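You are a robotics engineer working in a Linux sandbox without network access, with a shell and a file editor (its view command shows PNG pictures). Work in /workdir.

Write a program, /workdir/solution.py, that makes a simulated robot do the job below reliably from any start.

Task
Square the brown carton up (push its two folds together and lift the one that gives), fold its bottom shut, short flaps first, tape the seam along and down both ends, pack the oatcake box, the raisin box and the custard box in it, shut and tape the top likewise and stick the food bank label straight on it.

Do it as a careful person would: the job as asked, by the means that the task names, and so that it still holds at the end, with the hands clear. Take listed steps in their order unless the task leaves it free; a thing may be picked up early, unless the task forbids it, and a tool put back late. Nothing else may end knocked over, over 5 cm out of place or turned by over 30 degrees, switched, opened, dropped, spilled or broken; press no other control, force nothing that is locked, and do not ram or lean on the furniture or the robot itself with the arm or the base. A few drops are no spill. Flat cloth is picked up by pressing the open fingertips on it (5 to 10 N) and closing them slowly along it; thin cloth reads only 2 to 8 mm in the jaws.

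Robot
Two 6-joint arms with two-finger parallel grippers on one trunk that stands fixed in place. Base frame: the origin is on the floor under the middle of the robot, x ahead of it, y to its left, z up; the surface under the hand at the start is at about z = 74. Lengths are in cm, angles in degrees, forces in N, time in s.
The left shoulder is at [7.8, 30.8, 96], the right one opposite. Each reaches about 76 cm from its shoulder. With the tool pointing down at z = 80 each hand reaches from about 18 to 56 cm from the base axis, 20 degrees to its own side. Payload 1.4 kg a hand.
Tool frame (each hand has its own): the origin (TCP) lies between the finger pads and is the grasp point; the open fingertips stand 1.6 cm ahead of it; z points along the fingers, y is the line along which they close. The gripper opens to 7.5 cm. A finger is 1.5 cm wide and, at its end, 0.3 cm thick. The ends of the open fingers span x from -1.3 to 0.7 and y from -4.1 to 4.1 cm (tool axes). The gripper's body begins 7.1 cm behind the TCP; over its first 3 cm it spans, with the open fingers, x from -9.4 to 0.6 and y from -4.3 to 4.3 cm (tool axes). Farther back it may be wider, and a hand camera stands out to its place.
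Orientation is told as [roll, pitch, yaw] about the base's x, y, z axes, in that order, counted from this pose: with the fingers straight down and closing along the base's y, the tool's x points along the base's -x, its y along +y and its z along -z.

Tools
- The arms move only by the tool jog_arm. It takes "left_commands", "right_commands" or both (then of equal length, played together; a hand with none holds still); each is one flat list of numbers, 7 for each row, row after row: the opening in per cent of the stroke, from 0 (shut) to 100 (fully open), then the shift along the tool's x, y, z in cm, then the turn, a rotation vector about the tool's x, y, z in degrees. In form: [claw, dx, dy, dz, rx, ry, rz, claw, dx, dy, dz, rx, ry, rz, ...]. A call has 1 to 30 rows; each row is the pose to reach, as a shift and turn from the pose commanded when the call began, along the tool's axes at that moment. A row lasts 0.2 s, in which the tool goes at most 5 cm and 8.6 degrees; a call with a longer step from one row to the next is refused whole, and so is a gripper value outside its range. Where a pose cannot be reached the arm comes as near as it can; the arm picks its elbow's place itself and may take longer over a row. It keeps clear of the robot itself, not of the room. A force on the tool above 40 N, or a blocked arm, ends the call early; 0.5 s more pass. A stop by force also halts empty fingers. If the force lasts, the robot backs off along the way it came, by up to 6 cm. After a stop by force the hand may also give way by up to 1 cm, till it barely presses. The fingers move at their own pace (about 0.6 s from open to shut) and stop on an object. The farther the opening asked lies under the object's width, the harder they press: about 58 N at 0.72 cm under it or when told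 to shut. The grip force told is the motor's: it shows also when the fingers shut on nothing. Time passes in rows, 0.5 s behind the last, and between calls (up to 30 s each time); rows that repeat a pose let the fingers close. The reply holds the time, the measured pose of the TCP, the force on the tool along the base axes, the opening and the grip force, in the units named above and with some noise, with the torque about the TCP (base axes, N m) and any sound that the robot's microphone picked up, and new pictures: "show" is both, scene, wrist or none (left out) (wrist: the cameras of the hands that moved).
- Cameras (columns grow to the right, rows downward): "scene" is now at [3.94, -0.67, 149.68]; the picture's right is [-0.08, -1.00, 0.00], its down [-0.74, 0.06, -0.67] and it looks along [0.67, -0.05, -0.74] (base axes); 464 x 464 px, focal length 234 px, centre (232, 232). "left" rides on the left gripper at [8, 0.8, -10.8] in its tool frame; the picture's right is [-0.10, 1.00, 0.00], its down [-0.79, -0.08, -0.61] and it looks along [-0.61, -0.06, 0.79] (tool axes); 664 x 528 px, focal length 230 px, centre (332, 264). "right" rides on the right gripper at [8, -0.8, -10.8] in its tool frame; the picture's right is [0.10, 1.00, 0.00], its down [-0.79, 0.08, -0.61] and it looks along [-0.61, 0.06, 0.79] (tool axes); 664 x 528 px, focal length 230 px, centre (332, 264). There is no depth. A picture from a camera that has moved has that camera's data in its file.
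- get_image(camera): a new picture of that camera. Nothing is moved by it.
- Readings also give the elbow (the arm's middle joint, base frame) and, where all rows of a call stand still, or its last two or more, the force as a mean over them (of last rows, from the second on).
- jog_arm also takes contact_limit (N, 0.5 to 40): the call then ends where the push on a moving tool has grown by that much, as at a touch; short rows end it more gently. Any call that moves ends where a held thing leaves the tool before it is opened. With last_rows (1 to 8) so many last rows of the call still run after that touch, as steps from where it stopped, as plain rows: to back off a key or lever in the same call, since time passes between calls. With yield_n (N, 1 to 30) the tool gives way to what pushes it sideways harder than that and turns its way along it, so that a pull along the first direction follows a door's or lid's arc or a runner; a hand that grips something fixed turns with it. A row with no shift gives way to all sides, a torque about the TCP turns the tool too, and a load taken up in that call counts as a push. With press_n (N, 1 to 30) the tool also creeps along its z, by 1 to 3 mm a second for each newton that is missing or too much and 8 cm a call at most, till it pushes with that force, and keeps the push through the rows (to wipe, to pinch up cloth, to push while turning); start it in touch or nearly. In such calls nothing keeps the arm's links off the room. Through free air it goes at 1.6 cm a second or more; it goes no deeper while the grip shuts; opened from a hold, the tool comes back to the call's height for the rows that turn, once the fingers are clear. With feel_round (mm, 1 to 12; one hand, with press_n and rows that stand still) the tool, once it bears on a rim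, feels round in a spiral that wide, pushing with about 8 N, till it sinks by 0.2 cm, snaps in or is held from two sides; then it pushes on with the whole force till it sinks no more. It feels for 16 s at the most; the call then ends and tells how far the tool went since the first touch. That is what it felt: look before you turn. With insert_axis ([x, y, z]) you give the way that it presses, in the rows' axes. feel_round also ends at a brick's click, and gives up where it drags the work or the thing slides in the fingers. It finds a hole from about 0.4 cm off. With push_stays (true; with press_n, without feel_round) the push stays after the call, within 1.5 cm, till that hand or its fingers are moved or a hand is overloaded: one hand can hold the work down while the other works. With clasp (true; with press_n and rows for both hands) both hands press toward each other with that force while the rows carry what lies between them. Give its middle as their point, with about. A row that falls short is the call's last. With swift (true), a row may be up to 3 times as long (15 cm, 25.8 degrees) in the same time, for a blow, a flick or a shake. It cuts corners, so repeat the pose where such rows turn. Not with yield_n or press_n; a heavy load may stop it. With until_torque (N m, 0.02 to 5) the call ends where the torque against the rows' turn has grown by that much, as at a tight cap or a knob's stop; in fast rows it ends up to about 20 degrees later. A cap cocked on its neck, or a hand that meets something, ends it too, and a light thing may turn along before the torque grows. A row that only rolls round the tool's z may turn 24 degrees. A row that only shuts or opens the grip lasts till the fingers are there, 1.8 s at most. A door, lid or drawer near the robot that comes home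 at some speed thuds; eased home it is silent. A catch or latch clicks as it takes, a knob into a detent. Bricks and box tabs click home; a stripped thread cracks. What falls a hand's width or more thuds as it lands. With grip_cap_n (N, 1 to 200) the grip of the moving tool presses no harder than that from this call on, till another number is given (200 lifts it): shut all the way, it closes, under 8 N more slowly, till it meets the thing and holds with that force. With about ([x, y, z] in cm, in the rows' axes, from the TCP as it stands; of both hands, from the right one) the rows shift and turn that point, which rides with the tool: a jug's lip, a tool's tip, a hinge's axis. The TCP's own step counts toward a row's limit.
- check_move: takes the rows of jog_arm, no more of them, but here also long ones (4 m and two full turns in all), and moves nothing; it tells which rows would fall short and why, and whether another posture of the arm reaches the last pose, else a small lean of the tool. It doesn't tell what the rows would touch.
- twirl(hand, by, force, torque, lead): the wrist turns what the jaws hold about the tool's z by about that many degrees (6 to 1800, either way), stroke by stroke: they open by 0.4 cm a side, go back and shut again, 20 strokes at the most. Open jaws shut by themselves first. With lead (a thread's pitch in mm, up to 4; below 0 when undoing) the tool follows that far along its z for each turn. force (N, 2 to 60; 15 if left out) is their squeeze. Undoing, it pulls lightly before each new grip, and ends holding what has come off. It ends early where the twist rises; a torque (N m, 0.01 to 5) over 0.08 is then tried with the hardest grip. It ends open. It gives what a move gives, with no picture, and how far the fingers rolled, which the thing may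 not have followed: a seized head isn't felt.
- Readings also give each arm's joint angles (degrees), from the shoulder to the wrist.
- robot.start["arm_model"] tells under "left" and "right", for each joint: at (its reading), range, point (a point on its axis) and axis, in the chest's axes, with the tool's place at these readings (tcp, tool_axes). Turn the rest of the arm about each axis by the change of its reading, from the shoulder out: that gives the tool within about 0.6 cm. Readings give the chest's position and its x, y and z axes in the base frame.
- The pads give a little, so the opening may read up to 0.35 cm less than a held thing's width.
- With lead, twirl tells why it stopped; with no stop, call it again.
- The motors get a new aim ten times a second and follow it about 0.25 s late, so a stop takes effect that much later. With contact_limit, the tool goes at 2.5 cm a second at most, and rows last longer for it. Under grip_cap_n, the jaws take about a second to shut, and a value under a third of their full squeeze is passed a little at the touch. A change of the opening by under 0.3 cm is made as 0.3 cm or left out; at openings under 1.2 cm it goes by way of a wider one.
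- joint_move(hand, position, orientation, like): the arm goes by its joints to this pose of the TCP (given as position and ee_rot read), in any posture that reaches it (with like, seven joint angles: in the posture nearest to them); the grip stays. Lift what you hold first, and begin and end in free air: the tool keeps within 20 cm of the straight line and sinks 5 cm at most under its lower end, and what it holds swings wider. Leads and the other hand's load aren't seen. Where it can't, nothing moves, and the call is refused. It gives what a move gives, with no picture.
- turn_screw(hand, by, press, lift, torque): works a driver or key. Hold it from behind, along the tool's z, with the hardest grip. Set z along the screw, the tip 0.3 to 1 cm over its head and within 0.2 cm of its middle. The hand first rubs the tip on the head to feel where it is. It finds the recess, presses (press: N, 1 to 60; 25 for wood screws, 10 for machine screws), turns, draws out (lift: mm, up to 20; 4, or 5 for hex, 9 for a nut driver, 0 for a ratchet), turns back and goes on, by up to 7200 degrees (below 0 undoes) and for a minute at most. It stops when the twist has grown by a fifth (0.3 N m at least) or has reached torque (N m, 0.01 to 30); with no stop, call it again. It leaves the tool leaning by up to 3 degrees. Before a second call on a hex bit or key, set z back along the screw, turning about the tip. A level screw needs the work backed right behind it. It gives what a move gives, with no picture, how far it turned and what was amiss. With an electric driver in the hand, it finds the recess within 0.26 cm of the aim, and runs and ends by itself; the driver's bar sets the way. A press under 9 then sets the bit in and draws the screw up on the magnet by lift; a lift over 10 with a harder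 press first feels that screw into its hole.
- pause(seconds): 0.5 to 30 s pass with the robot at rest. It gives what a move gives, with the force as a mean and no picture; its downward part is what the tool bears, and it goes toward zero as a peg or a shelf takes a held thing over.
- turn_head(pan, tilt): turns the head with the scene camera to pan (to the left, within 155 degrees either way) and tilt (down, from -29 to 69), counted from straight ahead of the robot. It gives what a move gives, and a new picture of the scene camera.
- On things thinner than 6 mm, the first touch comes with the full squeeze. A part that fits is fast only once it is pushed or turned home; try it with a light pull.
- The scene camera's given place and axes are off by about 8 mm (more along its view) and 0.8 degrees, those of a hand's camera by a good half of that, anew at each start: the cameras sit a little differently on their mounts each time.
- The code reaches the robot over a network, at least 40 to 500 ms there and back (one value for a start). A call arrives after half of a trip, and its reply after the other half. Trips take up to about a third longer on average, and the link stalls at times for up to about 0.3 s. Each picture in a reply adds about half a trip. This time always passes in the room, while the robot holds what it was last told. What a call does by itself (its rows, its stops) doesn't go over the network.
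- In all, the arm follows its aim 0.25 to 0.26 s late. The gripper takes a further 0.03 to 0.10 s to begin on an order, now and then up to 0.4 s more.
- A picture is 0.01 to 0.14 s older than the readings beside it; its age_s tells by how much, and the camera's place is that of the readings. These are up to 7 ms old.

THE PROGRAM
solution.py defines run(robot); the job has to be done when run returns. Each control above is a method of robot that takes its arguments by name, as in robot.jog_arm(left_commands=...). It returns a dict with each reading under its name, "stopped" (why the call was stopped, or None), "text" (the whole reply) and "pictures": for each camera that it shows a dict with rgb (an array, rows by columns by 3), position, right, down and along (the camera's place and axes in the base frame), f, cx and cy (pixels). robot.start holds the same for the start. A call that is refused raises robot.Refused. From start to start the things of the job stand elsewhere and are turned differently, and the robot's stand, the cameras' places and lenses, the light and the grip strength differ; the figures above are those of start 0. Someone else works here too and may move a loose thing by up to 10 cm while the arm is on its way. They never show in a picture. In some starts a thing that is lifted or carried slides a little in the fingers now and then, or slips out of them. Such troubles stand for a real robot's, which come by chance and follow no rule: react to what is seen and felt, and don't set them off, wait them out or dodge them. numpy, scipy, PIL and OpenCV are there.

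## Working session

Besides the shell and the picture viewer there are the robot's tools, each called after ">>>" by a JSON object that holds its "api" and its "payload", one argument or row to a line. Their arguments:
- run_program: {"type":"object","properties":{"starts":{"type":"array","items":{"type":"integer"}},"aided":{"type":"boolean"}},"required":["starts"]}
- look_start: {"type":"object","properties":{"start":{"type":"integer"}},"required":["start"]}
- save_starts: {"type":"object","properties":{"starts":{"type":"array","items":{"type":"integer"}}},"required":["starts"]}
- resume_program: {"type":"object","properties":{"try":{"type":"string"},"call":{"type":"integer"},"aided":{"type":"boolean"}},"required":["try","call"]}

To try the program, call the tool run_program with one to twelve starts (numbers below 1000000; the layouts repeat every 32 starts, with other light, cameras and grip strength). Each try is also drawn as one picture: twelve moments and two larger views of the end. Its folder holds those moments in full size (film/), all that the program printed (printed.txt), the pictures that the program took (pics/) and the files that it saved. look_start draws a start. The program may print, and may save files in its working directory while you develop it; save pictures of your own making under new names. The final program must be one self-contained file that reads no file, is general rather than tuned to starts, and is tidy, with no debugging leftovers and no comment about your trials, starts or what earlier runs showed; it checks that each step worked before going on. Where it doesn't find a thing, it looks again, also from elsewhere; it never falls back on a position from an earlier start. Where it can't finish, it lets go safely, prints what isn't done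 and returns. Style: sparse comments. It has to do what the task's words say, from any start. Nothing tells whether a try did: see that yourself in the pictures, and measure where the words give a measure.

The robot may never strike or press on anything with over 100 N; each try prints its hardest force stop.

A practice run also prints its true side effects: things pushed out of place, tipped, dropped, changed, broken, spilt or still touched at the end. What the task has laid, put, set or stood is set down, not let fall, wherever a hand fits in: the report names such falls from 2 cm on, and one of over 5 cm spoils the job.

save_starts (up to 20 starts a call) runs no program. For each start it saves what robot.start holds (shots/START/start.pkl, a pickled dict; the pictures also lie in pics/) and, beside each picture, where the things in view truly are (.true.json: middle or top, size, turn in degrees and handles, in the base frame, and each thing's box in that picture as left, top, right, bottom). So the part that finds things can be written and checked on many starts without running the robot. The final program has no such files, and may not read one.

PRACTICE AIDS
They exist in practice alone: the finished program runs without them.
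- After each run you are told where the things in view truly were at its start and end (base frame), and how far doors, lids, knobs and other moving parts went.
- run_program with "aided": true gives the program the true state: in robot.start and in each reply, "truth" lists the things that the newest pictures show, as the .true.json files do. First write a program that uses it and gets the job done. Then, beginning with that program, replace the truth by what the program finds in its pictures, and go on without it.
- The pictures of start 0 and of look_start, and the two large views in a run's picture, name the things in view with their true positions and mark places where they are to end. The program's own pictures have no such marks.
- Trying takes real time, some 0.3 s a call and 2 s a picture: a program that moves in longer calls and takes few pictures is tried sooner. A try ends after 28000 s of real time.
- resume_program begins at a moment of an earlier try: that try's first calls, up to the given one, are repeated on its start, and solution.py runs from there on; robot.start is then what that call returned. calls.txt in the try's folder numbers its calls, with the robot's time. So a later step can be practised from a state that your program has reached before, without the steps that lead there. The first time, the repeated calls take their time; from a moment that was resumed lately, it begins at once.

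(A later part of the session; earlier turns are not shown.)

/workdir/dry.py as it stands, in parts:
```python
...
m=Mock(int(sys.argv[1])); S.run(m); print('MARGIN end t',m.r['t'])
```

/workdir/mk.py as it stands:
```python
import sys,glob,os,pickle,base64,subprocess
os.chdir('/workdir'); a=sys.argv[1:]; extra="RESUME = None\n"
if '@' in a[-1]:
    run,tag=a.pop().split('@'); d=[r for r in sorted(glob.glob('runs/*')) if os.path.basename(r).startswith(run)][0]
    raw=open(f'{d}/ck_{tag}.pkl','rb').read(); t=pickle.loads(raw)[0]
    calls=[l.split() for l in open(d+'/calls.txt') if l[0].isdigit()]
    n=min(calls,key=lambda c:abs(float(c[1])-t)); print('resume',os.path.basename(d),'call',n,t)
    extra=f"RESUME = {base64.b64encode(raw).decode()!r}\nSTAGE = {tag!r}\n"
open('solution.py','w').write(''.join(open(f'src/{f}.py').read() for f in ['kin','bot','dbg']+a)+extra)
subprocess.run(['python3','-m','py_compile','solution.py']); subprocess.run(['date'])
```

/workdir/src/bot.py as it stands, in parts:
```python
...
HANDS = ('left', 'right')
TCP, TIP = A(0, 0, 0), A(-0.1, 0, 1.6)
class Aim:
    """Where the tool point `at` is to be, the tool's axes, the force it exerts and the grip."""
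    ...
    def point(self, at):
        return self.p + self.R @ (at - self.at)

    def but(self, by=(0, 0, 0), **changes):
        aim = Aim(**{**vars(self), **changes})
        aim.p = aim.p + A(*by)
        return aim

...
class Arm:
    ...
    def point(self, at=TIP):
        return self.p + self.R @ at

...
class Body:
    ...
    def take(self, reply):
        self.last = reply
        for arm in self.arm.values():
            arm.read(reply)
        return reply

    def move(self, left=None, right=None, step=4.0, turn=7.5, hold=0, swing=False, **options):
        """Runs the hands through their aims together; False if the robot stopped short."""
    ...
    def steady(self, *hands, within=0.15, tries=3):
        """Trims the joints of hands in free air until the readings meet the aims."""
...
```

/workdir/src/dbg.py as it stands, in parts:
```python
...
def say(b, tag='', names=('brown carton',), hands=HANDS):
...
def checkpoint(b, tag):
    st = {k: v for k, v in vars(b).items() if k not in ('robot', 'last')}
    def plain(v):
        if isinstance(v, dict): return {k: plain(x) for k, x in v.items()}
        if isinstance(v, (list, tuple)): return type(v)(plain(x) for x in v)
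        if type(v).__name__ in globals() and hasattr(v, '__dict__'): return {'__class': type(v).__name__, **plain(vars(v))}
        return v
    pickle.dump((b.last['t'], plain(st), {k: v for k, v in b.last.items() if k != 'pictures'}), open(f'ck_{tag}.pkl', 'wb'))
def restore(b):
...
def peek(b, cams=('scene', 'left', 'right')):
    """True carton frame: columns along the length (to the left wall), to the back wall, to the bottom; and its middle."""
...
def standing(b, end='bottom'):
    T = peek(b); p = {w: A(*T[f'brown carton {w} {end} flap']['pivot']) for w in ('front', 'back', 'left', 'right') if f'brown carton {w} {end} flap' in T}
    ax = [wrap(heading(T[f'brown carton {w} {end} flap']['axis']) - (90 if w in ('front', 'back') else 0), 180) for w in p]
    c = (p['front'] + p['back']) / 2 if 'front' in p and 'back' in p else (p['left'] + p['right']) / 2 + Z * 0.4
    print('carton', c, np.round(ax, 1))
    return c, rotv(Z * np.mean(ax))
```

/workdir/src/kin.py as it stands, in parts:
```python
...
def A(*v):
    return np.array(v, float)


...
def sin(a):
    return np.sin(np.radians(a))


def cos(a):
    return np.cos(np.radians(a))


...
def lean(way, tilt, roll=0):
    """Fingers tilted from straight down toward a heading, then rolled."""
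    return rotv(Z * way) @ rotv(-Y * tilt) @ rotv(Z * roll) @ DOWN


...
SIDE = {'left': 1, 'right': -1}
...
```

```bash
cd /workdir && cat > src/exp22.py <<'E'
def run(robot):
    b = Body(robot)
    restore(b)
    c, W = standing(b)
    def L(h, al, out=0, r=5.8, f=0):
        s = -SIDE[h]
        n = A(s * cos(al), 0, sin(al))
        p = A(s * (7.7 - r * sin(al)), 0, r * cos(al)) + n * (0.5 + out)
        return Aim(c + W @ p, W @ lean(-65 if h == 'left' else 97, 50), TIP, f=-W @ n * f, grip=0)
    both = lambda als, **k: ([L('left', a, **k) for a in als], [L('right', a, **k) for a in als])
    b.move(b.left.aim.but((0, 4, 4)), b.right.aim.but((0, -4, 4)))
    b.move(*[[m.but(Z * 4) for m in w] for w in both([0], out=2.5)])
    b.move(*both([0], out=2)); b.steady('left', 'right'); say(b, 'near')
    for seq in ([0, 15], [30], [45, 60], [75, 90]):
        b.move(*both(seq, f=seq[-1] / 15), step=1, show='scene'); say(b, seq[-1])
    b.take(robot.pause(seconds=10)); say(b, 'dwell')
    b.move(*both([75, 60, 45], out=1.5), step=1, show='scene'); say(b, 'back')
    b.move(b.left.aim.but((0, 5, 5)), b.right.aim.but((0, -12, 5)), show='scene'); say(b, 'off')
    H = lambda z, f=0: Aim(c + W @ A(0, 6, z), W @ lean(-90, 50), TIP, f=(0, 0, -f), grip=80)
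    b.move(H(8)); b.steady('left')
    for z, f in ((4, 0), (2, 3), (0.4, 8), (0.4, 13)):
        b.move(H(z, f), step=1, show='scene'); say(b, z)
    checkpoint(b, 'held')
E
python3 mk.py exp22 043@short; python3 dry.py 27 | grep -E "MARGIN|UNREACH|Error"
```

```text
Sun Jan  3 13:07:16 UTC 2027
resume 043_start27 call ['48', '119.4', 's', 'pause'] 119.4
MARGIN apart 2.1 [41.9 -5.7 95. ] [ 20.  21.  91.  49.  43. -65.] t 128.6
MARGIN apart 1.2 [40.8 -5.7 92.2] [ 20.  20.  99.  42.  43. -64.] t 130.1
MARGIN apart 1.4 [36.9 -5.4 92.9] [ 43.  12. 112.   9.  71. -17.] t 131.6
UNREACHABLE right [ 44.  -17.9 102.2] [  2.  28.  64.  90.  40. -93.] -2.2
MARGIN right -2.2 [ 44.  -17.9 102.2] [  2.  28.  64.  90.  40. -93.] t 133.9
MARGIN end t 141.7
```

```bash
cd /workdir && sed -i 's/b.right.aim.but((0, -12, 5)), show/b.right.aim.but((-2, -12, 4), R=lean(75, 50)), show/' src/exp22.py && python3 mk.py exp22 043@short; python3 dry.py 27 | grep -E "MARGIN|UNREACH|Error"
```

```text
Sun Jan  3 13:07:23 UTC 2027
resume 043_start27 call ['48', '119.4', 's', 'pause'] 119.4
MARGIN apart 2.1 [41.9 -5.7 95. ] [ 20.  21.  91.  49.  43. -65.] t 128.6
MARGIN apart 1.2 [40.8 -5.7 92.2] [ 20.  20.  99.  42.  43. -64.] t 130.1
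MARGIN apart 1.4 [36.9 -5.4 92.9] [ 43.  12. 112.   9.  71. -17.] t 131.6
MARGIN end t 141.7
```

>>> {"api": "resume_program", "payload": {
  "try": "043_start27",
  "call": 49,
  "aided": true
}}

```text
start 27: the program ran to its end; ended at 152 s after 19 calls; force stops 0; side effects: wj carton left bottom is still touched; wj carton front bottom is still touched; picture: runs/044_start27/film.png
truly, at the start (base frame, cm): brown carton middle [43.8, -4.0, 74.2], turned -91.0 degrees; oatcake box middle [36.5, 20.0, 76.0], turned -87.0 degrees; brown carton inside top [39.3, -3.9, 81.8], turned -91.0 degrees; raisin box middle [46.7, 25.9, 75.8], turned 72.0 degrees; custard box middle [58.1, 17.8, 76.1], turned 4.0 degrees; food bank label middle [69.0, 10.0, 81.5], turned -90.0 degrees; brown carton front bottom flap middle [34.9, -3.8, 74.2], turned to 0.0 degrees (shut 90.0, open 0.0); brown carton left bottom flap middle [35.3, -0.3, 74.8], turned to 0.0 degrees (shut 90.0, open 0.0); brown carton back bottom flap middle [34.7, -18.8, 75.1], turned to 0.0 degrees (shut 90.0, open 0.0); brown carton left wall middle [43.8, -0.4, 74.8], turned to 2.0 degrees (shut 90.0, open 0.0); brown carton back wall middle [43.6, -18.9, 75.1], turned to 178.0 degrees (shut 90.0, open 0.0); brown carton front top flap middle [52.6, -4.1, 74.2], turned to 0.0 degrees (shut 90.0, open 0.0); brown carton left top flap middle [52.3, -0.5, 74.8], turned to 0.0 degrees (shut 90.0, open 0.0); brown carton back top flap middle [52.5, -19.1, 75.1], turned to 0.0 degrees (shut 90.0, open 0.0); red tape gun middle [53.4, -39.6, 76.9], turned 10.0 degrees
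truly, at the end (base frame, cm): brown carton middle [33.0, -2.8, 86.6], turned -137.0 degrees; oatcake box middle [36.5, 20.0, 76.0], turned -87.0 degrees; brown carton inside top [38.3, -8.4, 91.1], turned -137.0 degrees; raisin box middle [46.7, 25.9, 75.8], turned 72.0 degrees; custard box middle [58.1, 17.8, 76.1], turned 4.0 degrees; food bank label middle [69.0, 10.0, 81.5], turned -90.0 degrees; brown carton left bottom flap middle [43.5, -3.3, 90.1], turned to 108.6 degrees (shut 90.0, open 0.0); brown carton front bottom flap middle [33.1, -2.9, 95.5], turned to 2.2 degrees (shut 90.0, open 0.0); brown carton back bottom flap middle [43.1, -14.2, 95.5], turned to 1.4 degrees (shut 90.0, open 0.0); brown carton left wall middle [46.2, -0.9, 86.6], turned to 88.1 degrees (shut 90.0, open 0.0); brown carton right bottom flap middle [32.7, -13.8, 92.4], turned to 73.1 degrees (shut 90.0, open 0.0); brown carton left top flap middle [46.2, -0.9, 78.1], turned to -0.0 degrees (shut 90.0, open 0.0); brown carton back wall middle [43.2, -14.3, 86.6], turned to 91.9 degrees (shut 90.0, open 0.0); brown carton front top flap middle [33.0, -2.7, 77.8], turned to -0.8 degrees (shut 90.0, open 0.0); brown carton right wall middle [30.0, -16.2, 86.6], turned to 88.1 degrees (shut 90.0, open 0.0); brown carton back top flap middle [43.0, -14.1, 77.8], turned to 4.0 degrees (shut 90.0, open 0.0)
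truly, parts that move: brown carton front bottom flap turns from 90 (shut) to 0 (open) degrees: 0 at the start, 0 to 10.2 on the way, 2.2 at the end; brown carton left bottom flap turns from 90 (shut) to 0 (open) degrees: 0 at the start, 0 to 122.7 on the way, 108.6 at the end; brown carton back bottom flap turns from 90 (shut) to 0 (open) degrees: 0 at the start, -0.2 to 10.1 on the way, 1.4 at the end; brown carton left wall turns from 90 (shut) to 0 (open) degrees: 2 at the start, 2 to 89.9 on the way, 88.1 at the end; brown carton back wall turns from 90 (shut) to 0 (open) degrees: 178 at the start, 90.1 to 178 on the way, 91.9 at the end; brown carton front top flap turns from 90 (shut) to 0 (open) degrees: 0 at the start, -13.2 to 1.5 on the way, -0.8 at the end; brown carton left top flap turns from 90 (shut) to 0 (open) degrees: 0 at the start, 0 to 0 on the way, -0 at the end; brown carton back top flap turns from 90 (shut) to 0 (open) degrees: 0 at the start, 0 to 15.4 on the way, 4 at the end
carton [39.  -5.6 91.7] [-2.3 -2.3 -5.1 -5.1]
[near] t126 L[29. -4.8 97.4] e[ 0.2 0.1 -0.1] F[ 2 -2 -2] R[49.2 -6.1 97.8] e[0.1 0.1 0.3] F[-4 -1 -2] btf=1 bw=93 lbf=73 lw=87 rbf=73 rw=87 |brown [31.3, -4.9, 86.6] y-93 t90
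[15] t127 L[31.6 -5.1 97.3] e[-0.7 -0. -0.1] F[-7 4 -2] R[46.5 -6.1 97.2] e[ 0.9 -0.2 -0.2] F[13 -2 2] bbf=7 btf=1 bw=91 fbf=6 lbf=73 lw=89 rbf=73 rw=89 |brown [31.2, -4.7, 86.6] y-96 t90
[30] t128 L[31.9 -5.4 96.7] e[-1.8 -0.2 -0.3] F[-8 3 0] R[46.3 -6.2 97.2] e[ 2.1 -0.3 0.2] F[12 -1 4] bbf=9 btf=1 bw=90 fbf=9 lbf=73 lw=90 rbf=73 rw=90 |brown [31.2, -4.8, 86.6] y-97 t90
[60] t130 L[32.2 -5.8 95.5] e[-3.8 -0.5 0.5] F[-13  4 10] R[47. -6.2 97.2] e[ 5.1 -0.5 2.2] F[13 -2 9] bbf=9 btf=4 bw=90 fbf=10 ftf=-3 lbf=73 lw=90 rbf=73 rw=90 |brown [31.7, -4.8, 86.6] y-97 t90
[90] t131 L[33.2 -6.8 94. ] e[-3.8 -1.3 1.8] F[-11  2 19] R[48.7 -6.4 96.8] e[ 7.9 -0.7 4.6] F[11 -3 12] bbf=10 btf=15 bw=90 fbf=10 ftf=-13 lbf=73 lw=90 rbf=73 rw=90 |brown [33.1, -5.0, 86.5] y-97 t90
[dwell] t142 L[33.4 -6.8 94. ] e[-3.7 -1.4 1.8] F[-9 3 16] R[48.7 -6.4 96.8] e[ 7.9 -0.7 4.6] F[10 -3 13] bbf=10 btf=15 bw=90 fbf=10 ftf=-13 lbf=74 lw=90 rbf=74 rw=90 |brown [33.1, -5.0, 86.5] y-97 t90
[back] t144 L[31.6 -4.8 95.5] e[-2.3 0.4 -1.7] F[ 0 -1 -1] R[46.2 -6.4 97.5] e[ 2.3 -0.5 0.2] F[ 2 0 -1] bbf=9 btf=4 bw=90 fbf=8 ftf=-1 lbf=73 lw=90 rbf=74 rw=90 |brown [31.7, -3.5, 86.8] y-103 t90
[off] t146 L[ 34.  -0.2 101.9] e[ 0.  0. -0.3] F[ 0 0 -2] R[ 41.9 -18.2 100.8] e[-0. -0.3 -0.5] F[ 0 1 -1] bbf=1 btf=4 bw=92 fbf=1 ftf=-1 lbf=72 lw=88 rbf=73 rw=88 |brown [33.0, -2.8, 86.6] y-137 t90
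[4] t149 L[39.3 0.5 95.7] e[-0.1 0.  0. ] F[ 0 -1 2] R[ 41.9 -18.2 100.8] e[-0. -0.3 -0.4] F[2 0 1] bbf=1 btf=4 bw=92 fbf=1 ftf=-1 lbf=72 lw=88 rbf=73 rw=88 |brown [33.0, -2.8, 86.6] y-137 t90
[2] t150 L[38.9 0.8 92.8] e[-0.5 0.4 -0.9] F[ 3 -1 4] R[ 41.9 -18.2 100.8] e[-0. -0.3 -0.4] F[3 1 1] bbf=1 btf=4 bw=92 fbf=1 ftf=-1 lbf=78 lw=88 rbf=73 rw=88 |brown [33.0, -2.8, 86.6] y-137 t90
[0.4] t151 L[39.1 0.7 91.6] e[-0.3 0.3 -0.5] F[0 0 7] R[ 41.9 -18.2 100.8] e[-0. -0.3 -0.4] F[3 1 1] bbf=1 btf=4 bw=92 fbf=2 ftf=-1 lbf=104 lw=88 rbf=73 rw=88 |brown [33.0, -2.8, 86.6] y-137 t90
[0.4] t152 L[39.1 0.9 91.3] e[-0.2 0.4 -0.8] F[-4 1 12] R[ 41.9 -18.2 100.8] e[-0. -0.3 -0.4] F[3 0 0] bbf=1 btf=4 bw=92 fbf=2 ftf=-1 lbf=109 lw=88 rbf=73 rw=88 |brown [33.0, -2.8, 86.6] y-137 t90
```

```bash
cd /workdir && cat > src/exp23.py <<'E'
def run(robot):
    b = Body(robot)
    restore(b)
    c, W = standing(b)
    def S(h, al, out=0, r=5.5, f=0):
        s = SIDE[h]; tilt = np.interp(al, [0, 90, 135, 160], [50, 40, 22, 12])
        n = A(0, s * cos(al), sin(al))
        p = A(0, s * (11.2 - r * sin(al)), -0.4 + r * cos(al)) + n * (0.3 + out)
        return Aim(c + W @ p, W @ lean(-s * 90, tilt), TIP + X * 0.5 * (al < 60), f=-W @ n * f, grip=0)
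    both = lambda als, **k: ([S('left', a, **k) for a in als], [S('right', a, **k) for a in als])
    for top, wait in ((135, 10), (135, 20), (160, 0.5), (160, 10)):
        b.move(*both([75]), step=1.5)
        b.move(*both(np.linspace(90, top, 4), f=4), step=1); b.take(robot.pause(seconds=wait)); peek(b, ['scene']); say(b, (top, wait))
        b.move(*both(np.linspace(top - 15, 80, 4), out=1.5), step=1.5, show='scene'); say(b, 'back')
    b.move(*both([50], out=4), step=2)
    checkpoint(b, 'short')
E
python3 mk.py exp23 043@short; python3 dry.py 27 | grep -E "MARGIN|UNREACH|Error"
```

```text
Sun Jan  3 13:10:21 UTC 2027
resume 043_start27 call ['48', '119.4', 's', 'pause'] 119.4
MARGIN apart 0.7 [ 38.5 -12.1  87.8] [ 27.  20. 100.  50.  75. -58.] t 133.6
MARGIN apart 0.7 [ 38.5 -12.1  87.8] [ 27.  20. 100.  50.  75. -58.] t 139.5
MARGIN end t 143.1
```

>>> {"api": "resume_program", "payload": {
  "try": "043_start27",
  "call": 49,
  "aided": true
}}

```text
start 27: the program ran to its end; ended at 187 s after 22 calls; force stops 0; side effects: none; picture: runs/045_start27/film.png
truly, at the start (base frame, cm): brown carton middle [43.8, -4.0, 74.2], turned -91.0 degrees; oatcake box middle [36.5, 20.0, 76.0], turned -87.0 degrees; brown carton inside top [39.3, -3.9, 81.8], turned -91.0 degrees; raisin box middle [46.7, 25.9, 75.8], turned 72.0 degrees; custard box middle [58.1, 17.8, 76.1], turned 4.0 degrees; food bank label middle [69.0, 10.0, 81.5], turned -90.0 degrees; brown carton front bottom flap middle [34.9, -3.8, 74.2], turned to 0.0 degrees (shut 90.0, open 0.0); brown carton left bottom flap middle [35.3, -0.3, 74.8], turned to 0.0 degrees (shut 90.0, open 0.0); brown carton back bottom flap middle [34.7, -18.8, 75.1], turned to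 0.0 degrees (shut 90.0, open 0.0); brown carton left wall middle [43.8, -0.4, 74.8], turned to 2.0 degrees (shut 90.0, open 0.0); brown carton back wall middle [43.6, -18.9, 75.1], turned to 178.0 degrees (shut 90.0, open 0.0); brown carton front top flap middle [52.6, -4.1, 74.2], turned to 0.0 degrees (shut 90.0, open 0.0); brown carton left top flap middle [52.3, -0.5, 74.8], turned to 0.0 degrees (shut 90.0, open 0.0); brown carton back top flap middle [52.5, -19.1, 75.1], turned to 0.0 degrees (shut 90.0, open 0.0); red tape gun middle [53.4, -39.6, 76.9], turned 10.0 degrees
truly, at the end (base frame, cm): brown carton middle [31.3, -4.8, 86.6], turned -93.0 degrees; oatcake box middle [36.5, 20.0, 76.0], turned -87.0 degrees; brown carton inside top [39.0, -5.2, 91.1], turned -93.0 degrees; raisin box middle [46.7, 25.9, 75.8], turned 72.0 degrees; custard box middle [58.1, 17.8, 76.1], turned 4.0 degrees; food bank label middle [69.0, 10.0, 81.5], turned -90.0 degrees; brown carton left bottom flap middle [39.2, 2.0, 90.5], turned to 102.6 degrees (shut 90.0, open 0.0); brown carton right bottom flap middle [38.8, -13.0, 90.6], turned to 101.7 degrees (shut 90.0, open 0.0); brown carton left wall middle [39.5, 5.7, 86.6], turned to 87.5 degrees (shut 90.0, open 0.0); brown carton right wall middle [38.5, -16.7, 86.6], turned to 87.5 degrees (shut 90.0, open 0.0); brown carton front bottom flap middle [31.3, -4.8, 95.5], turned to -0.0 degrees (shut 90.0, open 0.0); brown carton back bottom flap middle [46.7, -6.2, 95.5], turned to -0.2 degrees (shut 90.0, open 0.0); brown carton back wall middle [46.6, -6.2, 86.6], turned to 92.5 degrees (shut 90.0, open 0.0); brown carton left top flap middle [39.5, 5.7, 78.2], turned to -0.0 degrees (shut 90.0, open 0.0);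 brown carton right top flap middle [38.4, -16.7, 78.2], turned to -0.0 degrees (shut 90.0, open 0.0); brown carton front top flap middle [31.4, -4.8, 77.8], turned to 0.3 degrees (shut 90.0, open 0.0)
truly, parts that move: brown carton front bottom flap turns from 90 (shut) to 0 (open) degrees: 0 at the start, 0 to 0 on the way, -0 at the end; brown carton left bottom flap turns from 90 (shut) to 0 (open) degrees: 0 at the start, 0 to 168.3 on the way, 102.6 at the end; brown carton back bottom flap turns from 90 (shut) to 0 (open) degrees: 0 at the start, -0.2 to 0 on the way, -0.2 at the end; brown carton left wall turns from 90 (shut) to 0 (open) degrees: 2 at the start, 2 to 87.5 on the way, 87.5 at the end; brown carton back wall turns from 90 (shut) to 0 (open) degrees: 178 at the start, 92.5 to 178 on the way, 92.5 at the end; brown carton front top flap turns from 90 (shut) to 0 (open) degrees: 0 at the start, 0 to 0.8 on the way, 0.3 at the end; brown carton left top flap turns from 90 (shut) to 0 (open) degrees: 0 at the start, 0 to 0 on the way, -0 at the end; brown carton back top flap turns from 90 (shut) to 0 (open) degrees: 0 at the start, 0 to 0 on the way, 0 at the end
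carton [39.  -5.6 91.7] [-2.3 -2.3 -5.1 -5.1]
[(135, 10)] t134 L[39.3 2. 87.3] e[-0.1 0.5 -0.3] F[-3 1 2] R[ 38.3 -12.9 87.4] e[-0.2 -0.3 -0.2] F[-2 0 0] bw=93 ftf=1 lbf=148 lw=87 rbf=144 rw=87 |brown [31.2, -4.9, 86.6] y-93 t90
[back] t136 L[39.3 0.7 93.6] e[-0.1 0.1 -0.5] F[ 0 -1 -1] R[ 38.4 -11.6 93.8] e[-0.1 0.1 -0.2] F[ 2 2 -1] bw=93 ftf=1 lbf=90 lw=87 rbf=87 rw=87 |brown [31.2, -4.8, 86.6] y-93 t90
[(135, 20)] t160 L[39.1 2.3 87.1] e[-0.3 0.7 -0.5] F[-3 0 0] R[ 38.2 -13.2 87.3] e[-0.3 -0.5 -0.3] F[-3 0 1] bw=93 ftf=1 lbf=151 lw=87 rbf=148 rw=87 |brown [31.2, -4.8, 86.6] y-93 t90
[back] t162 L[39.2 0.6 93.6] e[-0.1 0.1 -0.4] F[ 2 -2 0] R[ 38.5 -11.5 93.8] e[-0.1 0.1 -0.2] F[-1 1 -3] bw=93 ftf=1 lbf=95 lw=87 rbf=95 rw=87 |brown [31.2, -4.8, 86.6] y-93 t90
[(160, 0.5)] t167 L[39.3 3.8 86.4] e[-0.3 0.3 0.2] F[-3 -1 1] R[ 38. -14.6 86.5] e[-0.4 -0.1 0.2] F[-3 2 2] bw=93 ftf=1 lbf=168 lw=87 rbf=166 rw=87 |brown [31.3, -4.8, 86.6] y-93 t90
[back] t169 L[39.3 0.5 93.6] e[-0.  0. -0.4] F[ 4 -2 0] R[ 38.4 -11.7 93.7] e[-0.2 -0.1 -0.3] F[ 2 2 -1] bw=93 ftf=1 lbf=98 lw=87 rbf=97 rw=87 |brown [31.3, -4.8, 86.6] y-93 t90
[(160, 10)] t183 L[39.2 3.8 86.4] e[-0.3 0.3 0.2] F[-3 -1 1] R[ 38. -14.7 86.6] e[-0.4 -0.1 0.3] F[-2 2 1] bw=92 lbf=168 lw=88 rbf=167 rw=88 |brown [31.3, -4.8, 86.6] y-93 t90
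[back] t186 L[39.5 0.6 93.5] e[ 0.2 0.1 -0.5] F[ 2 -2 0] R[ 38.5 -11.6 93.9] e[-0.  0. -0.2] F[3 2 1] bw=92 lbf=103 lw=88 rbf=102 rw=88 |brown [31.3, -4.8, 86.6] y-93 t90
```

```bash
cd /workdir && grep -n "GT\|gun" src/exp[5-9].py src/exp1[0-2].py | cut -c1-220 | head -30
cat > src/exp22.py <<'E'
def run(robot):
    b = Body(robot)
    restore(b)
    c, W = standing(b)
    def L(h, al, out=0, r=6, f=0):
        s = -SIDE[h]
        n = A(s * cos(al), 0, sin(al))
        p = A(s * (7.7 - r * sin(al)), 1 if h == 'right' else 0, r * cos(al)) + n * (0.5 + out)
        return Aim(c + W @ p, W @ (lean(0, 40) if h == 'left' else lean(97, 50)), TIP, f=-W @ n * f, grip=100 * (h == 'left'))
    both = lambda als, **k: ([L('left', a, **k) for a in als], [L('right', a, **k) for a in als])
    b.move(b.left.aim.but((0, 4, 6)), b.right.aim.but((0, -4, 4)))
    b.move(*[[m.but(Z * 4) for m in w] for w in both([0], out=2.5)])
    b.move(*both([0], out=2)); b.steady('left', 'right'); say(b, 'near')
    for seq in ([0, 15], [30], [45, 60], [75, 90]):
        b.move(*both(seq, f=min(4, seq[-1] / 15)), step=1, show='scene'); say(b, seq[-1])
    b.take(robot.pause(seconds=10)); say(b, 'dwell')
    b.move(*both([75, 60, 45], out=1.5), step=1, show='scene'); say(b, 'back')
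    b.move(b.left.aim.but((0, 5, 5)), b.right.aim.but((-2, -12, 4), R=lean(75, 50)), show='scene'); say(b, 'off')
    checkpoint(b, 'creased')
    H = lambda z, f=0: Aim(c + W @ A(0, 6, z), W @ lean(-90, 50), TIP, f=(0, 0, -f), grip=80)
    b.move(H(8)); b.steady('left')
    for z, f in ((4, 0), (2, 3), (0.4, 8), (0.4, 13)):
        b.move(H(z, f), step=1, show='scene'); say(b, z)
    checkpoint(b, 'held')
E
python3 mk.py exp22 045@short; python3 dry.py 27 | grep -E "MARGIN|UNREACH|Error"
```

```text
src/exp5.py:3:    b.go(left=(b.cmd['left'][0] + A(0, 6, 12), b.cmd['left'][1], 100), right=gun((46, -34, 82), 37))
src/exp5.py:4:    b.swing(left=(*view('left', (36, 12, 100), (44, -22, 76), 10), 100), right=gun((52, -38, 80), 37))
src/exp5.py:7:        b.go(right=gun(p + 5 * Z, lean, yaw=yaw), step=2)
src/exp5.py:8:        b.go(right=gun(p, lean, (0, 0, -8), yaw=yaw), step=1, hold=4); say(b, 'press')
src/exp5.py:9:        b.go(right=gun(p + d, lean, (0, 0, -8), yaw=yaw), step=0.6, hold=1); say(b, 'drag'); robot.get_image(camera='left')
src/exp5.py:10:        b.go(right=gun(p + d + 5 * Z, lean, yaw=yaw), step=1, hold=2); say(b, 'up'); robot.get_image(camera='left')
src/exp5.py:12:    b.go(right=gun((46, -25, 84), 37, yaw=60))
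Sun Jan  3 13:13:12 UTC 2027
resume 045_start27 call ['71', '187.0', 's', 'jog_arm'] 187.0
MARGIN apart -0.2 [41.8 -4.7 95.1] [ 21.  21.  91.  47.  43. -63.] t 197.6
MARGIN apart -1.8 [40.7 -4.6 92.2] [ 22.  20.  99.  40.  44. -62.] t 199.1
MARGIN apart -1.6 [40.9 -4.6 92.9] [ 22.  20.  97.  41.  44. -62.] t 200.6
MARGIN end t 212.5
```

```bash
cd /workdir && sed -i "s/1 if h == 'right' else 0, r/0 if h == 'right' else 2, r/; s/lean(0, 40) if h/lean(0, 60) if h/; s/else lean(97, 50))/else lean(97, 55))/" src/exp22.py; python3 mk.py exp22 045@short; python3 dry.py 27 | grep -E "MARGIN|UNREACH|Error"; cat src/exp4.py | head -20
```

```text
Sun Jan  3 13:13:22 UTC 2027
resume 045_start27 call ['71', '187.0', 's', 'jog_arm'] 187.0
MARGIN apart 2.2 [40.6 -5.6 92.2] [ 19.  19. 103.  37.  38. -64.] t 199.3
MARGIN apart 2.4 [37.2 -3.4 92.9] [ 61.  15. 113.   9. 137.  38.] t 200.8
MARGIN end t 212.7
TIP = 1.6
def tip(h, p, R, f=(0, 0, 0), c=0, dy=0):
    return (*loaded(h, A(*p) - TIP * R[:, 2] - dy * R[:, 1], R, A(*f), A(*p)), c)
L = lambda p, R, f=(0, 0, 0), c=0, dy=0: tip('left', p, R, f, c, dy)
GAM = np.radians(60)
GT = frame(A(np.cos(GAM), 0, -np.sin(GAM)), A(1, 0, 1))
ROLLER = A(20.5, -7.3, 0)
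def gun(p, lean, f=(0, 0, 0), w=3.0):
    G = rotv([-lean, 0, 0]) @ np.column_stack([-Z, -Y, -X])
    t = A(*p) - G @ ROLLER
    R = G @ GT
    t, R = loaded('right', t, R, A(0, 0, w), t + G @ A(8, 0, 0))
    return (*loaded('right', t, R, A(*f), A(*p)), 0)
def say(b, tag):
    p, R = b.pose('right')
    print(tag, p + R @ GT.T @ ROLLER, b.force('right'), b.last['right_grip_width'], [l[:200] for l in b.last['text'].split('\n') if not l.startswith(('t:', 'left_', 'right_', 'chest', 'head', 'left joints', 'right joints'))], end=''); tr(b)
def run(robot):
    b = Bot(robot)
    G = rotv([0, 0, 20]); p = A(39.5, -57.9, 76.9) + G @ A(2, 0, 0)
    R = G @ GT
```

>>> {"api": "resume_program", "payload": {
  "try": "045_start27",
  "call": 71,
  "aided": true
}}

```text
start 27: the program ran to its end; ended at 223 s after 19 calls; force stops 0; side effects: wj carton left bottom is still touched; wj carton front bottom is still touched; picture: runs/046_start27/film.png
truly, at the start (base frame, cm): brown carton middle [43.8, -4.0, 74.2], turned -91.0 degrees; oatcake box middle [36.5, 20.0, 76.0], turned -87.0 degrees; brown carton inside top [39.3, -3.9, 81.8], turned -91.0 degrees; raisin box middle [46.7, 25.9, 75.8], turned 72.0 degrees; custard box middle [58.1, 17.8, 76.1], turned 4.0 degrees; food bank label middle [69.0, 10.0, 81.5], turned -90.0 degrees; brown carton front bottom flap middle [34.9, -3.8, 74.2], turned to 0.0 degrees (shut 90.0, open 0.0); brown carton left bottom flap middle [35.3, -0.3, 74.8], turned to 0.0 degrees (shut 90.0, open 0.0); brown carton back bottom flap middle [34.7, -18.8, 75.1], turned to 0.0 degrees (shut 90.0, open 0.0); brown carton left wall middle [43.8, -0.4, 74.8], turned to 2.0 degrees (shut 90.0, open 0.0);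 brown carton back wall middle [43.6, -18.9, 75.1], turned to 178.0 degrees (shut 90.0, open 0.0); brown carton front top flap middle [52.6, -4.1, 74.2], turned to 0.0 degrees (shut 90.0, open 0.0); brown carton left top flap middle [52.3, -0.5, 74.8], turned to 0.0 degrees (shut 90.0, open 0.0); brown carton back top flap middle [52.5, -19.1, 75.1], turned to 0.0 degrees (shut 90.0, open 0.0); red tape gun middle [53.4, -39.6, 76.9], turned 10.0 degrees
truly, at the end (base frame, cm): brown carton middle [36.9, -5.0, 86.7], turned -95.0 degrees; oatcake box middle [36.5, 20.0, 76.0], turned -87.0 degrees; brown carton inside top [44.5, -5.7, 91.1], turned -95.0 degrees; raisin box middle [46.7, 25.9, 75.8], turned 72.0 degrees; custard box middle [58.1, 17.8, 76.1], turned 4.0 degrees; food bank label middle [69.0, 10.0, 81.5], turned -90.0 degrees; brown carton left bottom flap middle [45.1, 1.6, 89.9], turned to 111.4 degrees (shut 90.0, open 0.0); brown carton front bottom flap middle [37.1, -5.0, 95.5], turned to 2.8 degrees (shut 90.0, open 0.0); brown carton left wall middle [45.6, 5.1, 86.6], turned to 87.4 degrees (shut 90.0, open 0.0); brown carton right bottom flap middle [43.9, -13.5, 90.6], turned to 101.6 degrees (shut 90.0, open 0.0); brown carton back bottom flap middle [50.1, -6.9, 95.0], turned to 32.5 degrees (shut 90.0, open 0.0); brown carton left top flap middle [45.6, 5.1, 78.2], turned to -0.0 degrees (shut 90.0, open 0.0); brown carton right wall middle [43.4, -17.2, 86.7], turned to 87.4 degrees (shut 90.0, open 0.0); brown carton front top flap middle [36.8, -5.0, 77.8], turned to -0.4 degrees (shut 90.0, open 0.0); brown carton back wall middle [52.1, -7.1, 86.7], turned to 92.6 degrees (shut 90.0, open 0.0); brown carton back top flap middle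 [52.0, -7.1, 77.8], turned to 1.5 degrees (shut 90.0, open 0.0)
truly, parts that move: brown carton front bottom flap turns from 90 (shut) to 0 (open) degrees: 0 at the start, 0 to 11.8 on the way, 2.8 at the end; brown carton left bottom flap turns from 90 (shut) to 0 (open) degrees: 0 at the start, 0 to 168.3 on the way, 111.4 at the end; brown carton back bottom flap turns from 90 (shut) to 0 (open) degrees: 0 at the start, -0.2 to 60 on the way, 32.5 at the end; brown carton left wall turns from 90 (shut) to 0 (open) degrees: 2 at the start, 2 to 87.6 on the way, 87.4 at the end; brown carton back wall turns from 90 (shut) to 0 (open) degrees: 178 at the start, 92.4 to 178 on the way, 92.6 at the end; brown carton front top flap turns from 90 (shut) to 0 (open) degrees: 0 at the start, -0.5 to 0.8 on the way, -0.4 at the end; brown carton left top flap turns from 90 (shut) to 0 (open) degrees: 0 at the start, 0 to 0 on the way, -0 at the end; brown carton back top flap turns from 90 (shut) to 0 (open) degrees: 0 at the start, 0 to 4.1 on the way, 1.5 at the end
carton [39.  -5.5 91.7] [-2.9 -2.9 -5.1 -5.1]
[near] t195 L[29. -2.9 97.7] e[ 0.1 -0.1 0. ] F[ 2 -3 -1] R[49. -6.1 97.7] e[-0.1 0.1 0. ] F[ 2 -1 -2] btf=1 bw=92 lbf=103 lw=88 rbf=102 rw=88 |brown [31.3, -4.8, 86.6] y-93 t90
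[15] t197 L[31.9 -3.2 97.2] e[-0.6 -0.2 -0.4] F[-5 4 0] R[46.4 -6. 97.8] e[ 0.9 -0.1 0.1] F[10 0 3] bbf=8 btf=1 bw=92 fbf=7 lbf=103 lw=88 rbf=102 rw=88 |brown [31.3, -4.3, 86.6] y-96 t90
[30] t198 L[32.7 -3.5 96.4] e[-1.3 -0.4 -0.7] F[-8 2 2] R[45.9 -6. 97.6] e[ 1.8 -0.2 0.5] F[10 0 3] bbf=15 btf=2 bw=93 fbf=12 lbf=102 lw=87 rbf=102 rw=87 |brown [31.8, -4.0, 86.6] y-97 t90
[60] t199 L[34. -2.6 91.9] e[-2.3 0.7 -3.2] F[-6 0 1] R[43.9 -6. 95.4] e[ 2.2 -0.3 0.2] F[ 9 -2 5] bbf=60 btf=4 bw=93 fbf=2 lbf=102 lw=87 rbf=102 rw=87 |brown [34.0, -4.1, 86.6] y-99 t90
[90] t201 L[36. -2.7 89.5] e[-1.4 0.6 -2.7] F[-1 0 1] R[40. -6.4 90.7] e[-0.7 -0.8 -1.5] F[ 0 -1 2] bbf=33 btf=2 bw=93 fbf=2 lbf=102 lw=87 rbf=102 rw=87 |brown [36.4, -4.7, 86.6] y-97 t90
[dwell] t212 L[36. -2.7 89.5] e[-1.4 0.6 -2.7] F[-1 0 2] R[40. -6.4 90.6] e[-0.7 -0.8 -1.6] F[-1 0 0] bbf=33 btf=2 bw=93 fbf=2 lbf=102 lw=87 rbf=102 rw=87 |brown [36.4, -4.7, 86.6] y-97 t90
[back] t214 L[34.2 -3.1 97.1] e[-0.  0. -0.3] F[ 2 -2 -2] R[43.6 -5.9 97.4] e[-0.2 -0.  0. ] F[-8 0 -3] bbf=32 btf=2 bw=93 fbf=2 lbf=102 lw=87 rbf=102 rw=87 |brown [36.9, -5.0, 86.6] y-95 t90
[off] t215 L[ 34.3  1.9 102.2] e[ 0.1 0. -0.2] F[ 1 -3 1] R[ 41.5 -17.9 101.1] e[-0.3 -0. -0.3] F[ 0 1 -2] bbf=32 btf=2 bw=93 fbf=2 lbf=102 lw=87 rbf=102 rw=87 |brown [36.9, -5.0, 86.6] y-95 t90
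[4] t220 L[39.4 0.5 95.8] e[0. 0. 0.1] F[0 0 2] R[ 41.5 -17.9 101.1] e[-0.3 -0. -0.3] F[3 1 0] bbf=32 bw=93 fbf=2 lbf=102 lw=87 rbf=102 rw=87 |brown [36.9, -5.0, 86.6] y-95 t90
[2] t221 L[38.8 1.1 92.4] e[-0.6 0.6 -1.3] F[2 0 2] R[ 41.5 -17.9 101.1] e[-0.3 -0. -0.3] F[2 1 1] bbf=32 btf=2 bw=93 fbf=2 lbf=102 lw=87 rbf=102 rw=87 |brown [36.9, -5.0, 86.6] y-95 t90
[0.4] t222 L[38.9 1.3 90.8] e[-0.5 0.8 -1.3] F[ 1 1 10] R[ 41.5 -17.9 101.1] e[-0.3 -0. -0.3] F[3 1 1] bbf=32 btf=2 bw=93 fbf=4 lbf=111 lw=87 rbf=102 rw=87 |brown [36.9, -5.0, 86.6] y-95 t90
[0.4] t223 L[38.8 1.5 90.7] e[-0.6 1. -1.4] F[-1 -1 13] R[ 41.5 -17.9 101.1] e[-0.3 -0. -0.3] F[2 0 0] bbf=32 btf=2 bw=93 fbf=3 lbf=111 lw=87 rbf=102 rw=87 |brown [36.9, -5.0, 86.7] y-95 t90
```

```bash
cd /workdir && cat > src/exp22.py <<'E'
def run(robot):
    b = Body(robot)
    restore(b)
    c, W = standing(b)
    N = lambda h, al: W @ A(-SIDE[h] * cos(al), 0, sin(al))
    def L(h, al, out=0, r=6.2, f=0):
        s = -SIDE[h]
        p = A(s * (7.7 - r * sin(al)), 0 if h == 'right' else 1, r * cos(al))
        return Aim(c + W @ p + N(h, al) * (0.5 + out), W @ (lean(0, 60) if h == 'left' else lean(97, 55)), TIP, f=-N(h, al) * f, grip=100 * (h == 'left'))
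    both = lambda als, **k: ([L('left', a, **k) for a in als], [L('right', a, **k) for a in als])
    b.move(b.left.aim.but((0, 4, 6)), b.right.aim.but((0, -4, 4)))
    b.move(*[[m.but(Z * 4) for m in w] for w in both([0], out=2.5)])
    b.move(*both([0], out=2)); b.steady('left', 'right'); say(b, 'near')
    b.move(*both([0]), step=1)
    f = {'left': 5, 'right': 5}
    for al in (8, 16, 28, 42, 58, 74, 90):
        b.move(*[L(h, al, f=f[h]) for h in HANDS], step=1, show='scene'); say(b, (al, round(f['left']), round(f['right'])))
        for h in HANDS:
            f[h] = np.clip(f[h] + 2.5 * (b.arm[h].point() - b.arm[h].aim.p) @ N(h, al), 3, 12)
    b.take(robot.pause(seconds=10)); say(b, 'dwell')
    b.move(*both([75, 60, 45], out=1.5), step=1, show='scene'); say(b, 'back')
    b.move(b.left.aim.but((0, 5, 5)), b.right.aim.but((-2, -12, 4), R=lean(75, 50)), show='scene'); say(b, 'off')
    checkpoint(b, 'creased')
    H = lambda z, f=0: Aim(c + W @ A(0, 6, z), W @ lean(-90, 50), TIP, f=(0, 0, -f), grip=80)
    b.move(H(8)); b.steady('left')
    for z, f in ((4, 0), (2, 3), (0.4, 8), (0.4, 13)):
        b.move(H(z, f), step=1, show='scene'); say(b, z)
    checkpoint(b, 'held')
E
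python3 mk.py exp22 045@short; python3 dry.py 27 | grep -E "MARGIN|UNREACH|Error"; sed -n 18,30p src/exp4.py
```

```text
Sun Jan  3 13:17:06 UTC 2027
resume 045_start27 call ['71', '187.0', 's', 'jog_arm'] 187.0
MARGIN apart 2.2 [40.8 -5.6 93.9] [ 19.  18. 100.  41.  38. -64.] t 201.6
MARGIN apart 1.5 [40.4 -5.6 92.2] [ 19.  19. 103.  36.  38. -64.] t 202.7
MARGIN apart 1.7 [37.3 -4.4 93. ] [ 62.  17. 110.  10. 137.  39.] t 203.8
MARGIN end t 215.7
    b = Bot(robot)
    G = rotv([0, 0, 20]); p = A(39.5, -57.9, 76.9) + G @ A(2, 0, 0)
    R = G @ GT
    b.swing(right=(p + A(0, 0, 10), R, 90), left=L((42, -5, 88), rpy(0, -35, -90)))
    b.go(right=(p - A(0, 0, 0.8), R, 90), step=2, hold=1, show='wrist'); say(b, 'at')
    b.go(right=(p - A(0, 0, 0.8), R, 0), hold=2); say(b, 'grip')
    b.go(right=(p + A(0, 0, 14), R, 0), step=2, hold=3, show='both'); say(b, 'lift'); st(b, '', ['right'])
    b.swing(right=gun((46, -38, 90), 37), step=3, turn=6)
    b.go(right=gun((46, -38, 80), 37), left=L((38, -12, 74.5), rpy(0, -35, -90), (0, 0, -12)), step=1.5, hold=2, show='both'); say(b, 'over'); st(b, '', ['right'])
    b.go(right=gun((46, -38, 76), 37, (0, 0, -6)), left=b.cmd['left'], step=1, hold=2, show='both'); say(b, 'press')
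    b.go(right=gun((46, -26, 76), 37, (0, 0, -6)), left=b.cmd['left'], step=1, hold=2, show='both'); say(b, 'drag')
    b.go(right=gun((46, -26, 81), 37), left=b.cmd['left'], step=1, hold=2, show='both'); say(b, 'up')
    b.go(right=gun((46, -26, 88), 37), left=b.cmd['left'], step=1, hold=2, show='both'); say(b, 'up')
```

>>> {"api": "resume_program", "payload": {
  "try": "045_start27",
  "call": 71,
  "aided": true
}}

```text
start 27: the program ran to its end; ended at 227 s after 23 calls; force stops 0; side effects: wj carton back bottom is still touched; wj carton front bottom is still touched; picture: runs/047_start27/film.png
truly, at the start (base frame, cm): brown carton middle [43.8, -4.0, 74.2], turned -91.0 degrees; oatcake box middle [36.5, 20.0, 76.0], turned -87.0 degrees; brown carton inside top [39.3, -3.9, 81.8], turned -91.0 degrees; raisin box middle [46.7, 25.9, 75.8], turned 72.0 degrees; custard box middle [58.1, 17.8, 76.1], turned 4.0 degrees; food bank label middle [69.0, 10.0, 81.5], turned -90.0 degrees; brown carton front bottom flap middle [34.9, -3.8, 74.2], turned to 0.0 degrees (shut 90.0, open 0.0); brown carton left bottom flap middle [35.3, -0.3, 74.8], turned to 0.0 degrees (shut 90.0, open 0.0); brown carton back bottom flap middle [34.7, -18.8, 75.1], turned to 0.0 degrees (shut 90.0, open 0.0); brown carton left wall middle [43.8, -0.4, 74.8], turned to 2.0 degrees (shut 90.0, open 0.0); brown carton back wall middle [43.6, -18.9, 75.1], turned to 178.0 degrees (shut 90.0, open 0.0); brown carton front top flap middle [52.6, -4.1, 74.2], turned to 0.0 degrees (shut 90.0, open 0.0); brown carton left top flap middle [52.3, -0.5, 74.8], turned to 0.0 degrees (shut 90.0, open 0.0); brown carton back top flap middle [52.5, -19.1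, 75.1], turned to 0.0 degrees (shut 90.0, open 0.0); red tape gun middle [53.4, -39.6, 76.9], turned 10.0 degrees
truly, at the end (base frame, cm): brown carton middle [31.5, -4.3, 86.6], turned -95.0 degrees; oatcake box middle [36.5, 20.0, 76.0], turned -87.0 degrees; brown carton inside top [39.1, -4.9, 91.1], turned -95.0 degrees; raisin box middle [46.7, 25.9, 75.8], turned 72.0 degrees; custard box middle [58.1, 17.8, 76.1], turned 4.0 degrees; food bank label middle [69.0, 10.0, 81.5], turned -90.0 degrees; brown carton left bottom flap middle [39.6, 2.2, 90.5], turned to 102.6 degrees (shut 90.0, open 0.0); brown carton front bottom flap middle [35.3, -4.6, 91.7], turned to 90.6 degrees (shut 90.0, open 0.0); brown carton left wall middle [40.1, 5.9, 86.6], turned to 87.4 degrees (shut 90.0, open 0.0); brown carton back bottom flap middle [42.9, -5.9, 91.7], turned to 90.6 degrees (shut 90.0, open 0.0); brown carton back wall middle [46.7, -6.3, 86.6], turned to 92.6 degrees (shut 90.0, open 0.0); brown carton right bottom flap middle [38.6, -12.7, 90.6], turned to 101.6 degrees (shut 90.0, open 0.0); brown carton left top flap middle [40.1, 5.9, 78.2], turned to -0.0 degrees (shut 90.0, open 0.0); brown carton right wall middle [38.1, -16.4, 86.6], turned to 87.4 degrees (shut 90.0, open 0.0); brown carton front top flap middle [31.5, -4.3, 77.8], turned to 0.1 degrees (shut 90.0, open 0.0); brown carton back top flap middle [46.6, -6.3, 77.8], turned to 1.6 degrees (shut 90.0, open 0.0)
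truly, parts that move: brown carton front bottom flap turns from 90 (shut) to 0 (open) degrees: 0 at the start, 0 to 90.6 on the way, 90.6 at the end; brown carton left bottom flap turns from 90 (shut) to 0 (open) degrees: 0 at the start, 0 to 102.6 on the way, 102.6 at the end; brown carton back bottom flap turns from 90 (shut) to 0 (open) degrees: 0 at the start, -0.2 to 90.6 on the way, 90.6 at the end; brown carton left wall turns from 90 (shut) to 0 (open) degrees: 2 at the start, 2 to 87.5 on the way, 87.4 at the end; brown carton back wall turns from 90 (shut) to 0 (open) degrees: 178 at the start, 92.5 to 178 on the way, 92.6 at the end; brown carton front top flap turns from 90 (shut) to 0 (open) degrees: 0 at the start, -2.1 to 0.5 on the way, 0.1 at the end; brown carton left top flap turns from 90 (shut) to 0 (open) degrees: 0 at the start, 0 to 0 on the way, -0 at the end; brown carton back top flap turns from 90 (shut) to 0 (open) degrees: 0 at the start, 0 to 3.8 on the way, 1.6 at the end
.2 -0.1 -0.2] F[-7 3 0] R[45.8 -6. 98. ] e[ 0.4 -0.  0.2] F[ 9 -1 3] bbf=11 btf=1 bw=93 fbf=12 lbf=103 lw=87 rbf=102 rw=87 |brown [31.3, -4.3, 86.6] y-95 t90
[(28, 5, 5)] t199 L[33.2 -4.3 97.1] e[-0.6 -0.2 -0.3] F[-8 2 3] R[45.3 -6. 97.9] e[ 1.2 -0.1 0.5] F[9 0 3] bbf=15 btf=1 bw=93 fbf=20 lbf=103 lw=87 rbf=102 rw=87 |brown [31.4, -4.3, 86.6] y-95 t90
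[(42, 5, 8)] t201 L[34.3 -4.4 96.3] e[-0.8 -0.2 -0.3] F[-8 0 6] R[42.3 -5.8 95.9] e[-0.6 -0. -0.8] F[2 0 3] bbf=52 btf=2 bw=93 fbf=32 lbf=103 lw=87 rbf=102 rw=87 |brown [31.5, -4.3, 86.6] y-95 t90
[(58, 6, 5)] t202 L[35.7 -4.5 95.2] e[-0.6 -0.2 -0.2] F[-7 0 7] R[42.2 -5.8 95.4] e[ 0.6 -0.1 0. ] F[ 7 -2 4] bbf=57 btf=4 bw=93 fbf=54 ftf=-2 lbf=103 lw=87 rbf=102 rw=87 |brown [31.7, -4.3, 86.6] y-95 t90
[(74, 7, 6)] t203 L[37. -4.4 93.3] e[-0.2 -0. -0.6] F[-2 4 6] R[40.3 -5.9 93. ] e[-0.5 -0.2 -0.8] F[6 1 4] bbf=83 btf=3 bw=93 fbf=82 ftf=-1 lbf=103 lw=87 rbf=102 rw=87 |brown [31.6, -4.3, 86.6] y-95 t90
[(90, 5, 4)] t204 L[37.6 -4.7 92.6] e[ 0.1 -0.3 0.4] F[-1 0 8] R[40.5 -5.6 92.2] e[ 0. 0. -0.] F[ 0 -1 4] bbf=90 btf=2 bw=93 fbf=91 lbf=103 lw=87 rbf=102 rw=87 |brown [31.5, -4.3, 86.6] y-95 t90
[dwell] t215 L[37.6 -4.7 92.6] e[ 0.1 -0.3 0.4] F[-1 0 8] R[40.5 -5.6 92.2] e[ 0. 0. -0.] F[0 0 5] bbf=90 btf=2 bw=93 fbf=91 lbf=103 lw=87 rbf=102 rw=87 |brown [31.5, -4.3, 86.6] y-95 t90
[back] t217 L[34.3 -4.1 97.1] e[ 0.  0. -0.4] F[ 1 -1 -2] R[43.5 -5.9 97.8] e[-0.2 -0.  0.3] F[-6 0 -1] bbf=53 btf=2 bw=93 fbf=53 lbf=103 lw=87 rbf=102 rw=87 |brown [31.5, -4.3, 86.6] y-95 t90
[off] t218 L[ 34.4  0.8 102.2] e[ 0.1 -0. -0.3] F[ 0 -4 0] R[ 41.6 -17.9 101.4] e[-0.1 -0. -0.1] F[ 0 0 -1] bbf=53 btf=2 bw=93 fbf=53 lbf=103 lw=87 rbf=102 rw=87 |brown [31.5, -4.3, 86.6] y-95 t90
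[4] t223 L[39.6 0.4 96.1] e[ 0.3 -0.1 0.4] F[ 0 -1 3] R[ 41.6 -17.9 101.3] e[-0.1 -0.1 -0.2] F[2 0 1] bbf=54 btf=2 bw=93 fbf=53 lbf=103 lw=87 rbf=102 rw=87 |brown [31.5, -4.3, 86.6] y-95 t90
[2] t224 L[39.7 0.3 94.3] e[ 0.3 -0.2 0.6] F[ 3 -1 7] R[ 41.6 -17.9 101.3] e[-0.1 -0.1 -0.2] F[2 0 0] bbf=69 btf=2 bw=93 fbf=70 lbf=103 lw=87 rbf=102 rw=87 |brown [31.5, -4.3, 86.6] y-95 t90
[0.4] t225 L[39.7 0.4 92.5] e[ 0.3 -0.1 0.4] F[-2 1 10] R[ 41.6 -17.9 101.3] e[-0.1 -0.1 -0.2] F[2 1 0] bbf=88 btf=2 bw=93 fbf=89 lbf=103 lw=87 rbf=102 rw=87 |brown [31.5, -4.3, 86.6] y-95 t90
[0.4] t226 L[39.4 0.4 92.2] e[ 0. -0.1 0.1] F[-4 1 14] R[ 41.6 -17.9 101.3] e[-0.1 -0.1 -0.2] F[3 1 2] bbf=91 btf=2 bw=93 fbf=91 lbf=103 lw=87 rbf=102 rw=87 |brown [31.5, -4.3, 86.6] y-95 t90
```

```bash
cd /workdir && for r in runs/00[3-9]* runs/01[0-2]*; do echo $r $(ls $r/pics | grep png | tr '\n' ' ' | sed 's/.png//g'); done | cut -c1-330
```

```text
runs/003_start2 000_left 000_right 000_scene 001_left 001_right 001_scene 002_right 002_scene 003_right 004_right 005_right 006_right 008_right 009_right 011_left 011_scene 012_left 013_left
runs/004_start13 000_left 000_right 000_scene 001_left 001_right 001_scene 008_left 008_right 008_scene 009_left 009_right 009_scene 010_left 010_right 010_scene 011_left 011_right 011_scene 012_left 012_right 012_scene 013_left 013_right 013_scene
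runs/005_start13 000_left 000_right 000_scene 005_scene 006_scene 007_scene 008_scene 009_scene 010_scene 011_scene
runs/006_start13 000_left 000_right 000_scene 004_scene 005_scene 006_left 006_right 006_scene 007_scene 008_left 008_right 008_scene 009_scene 010_scene
runs/007_start13 000_left 000_right 000_scene 004_scene 005_scene 006_scene 007_scene 008_scene 009_scene 010_scene
runs/008_start13 000_left 000_right 000_scene 008_scene 009_scene 010_scene 011_scene 012_scene 013_scene 014_left 015_right
runs/009_start13 000_left 000_right 000_scene 008_scene 009_scene 010_scene 013_scene 019_scene 020_scene 021_scene 022_scene
runs/010_start13 000_left 000_right 000_scene 007_scene 014_scene
runs/011_start13 000_left 000_right 000_scene 011_scene 012_scene 013_scene 015_scene 021_scene
runs/012_start13 000_left 000_right 000_scene 009_scene 010_scene 011_left 012_right
```

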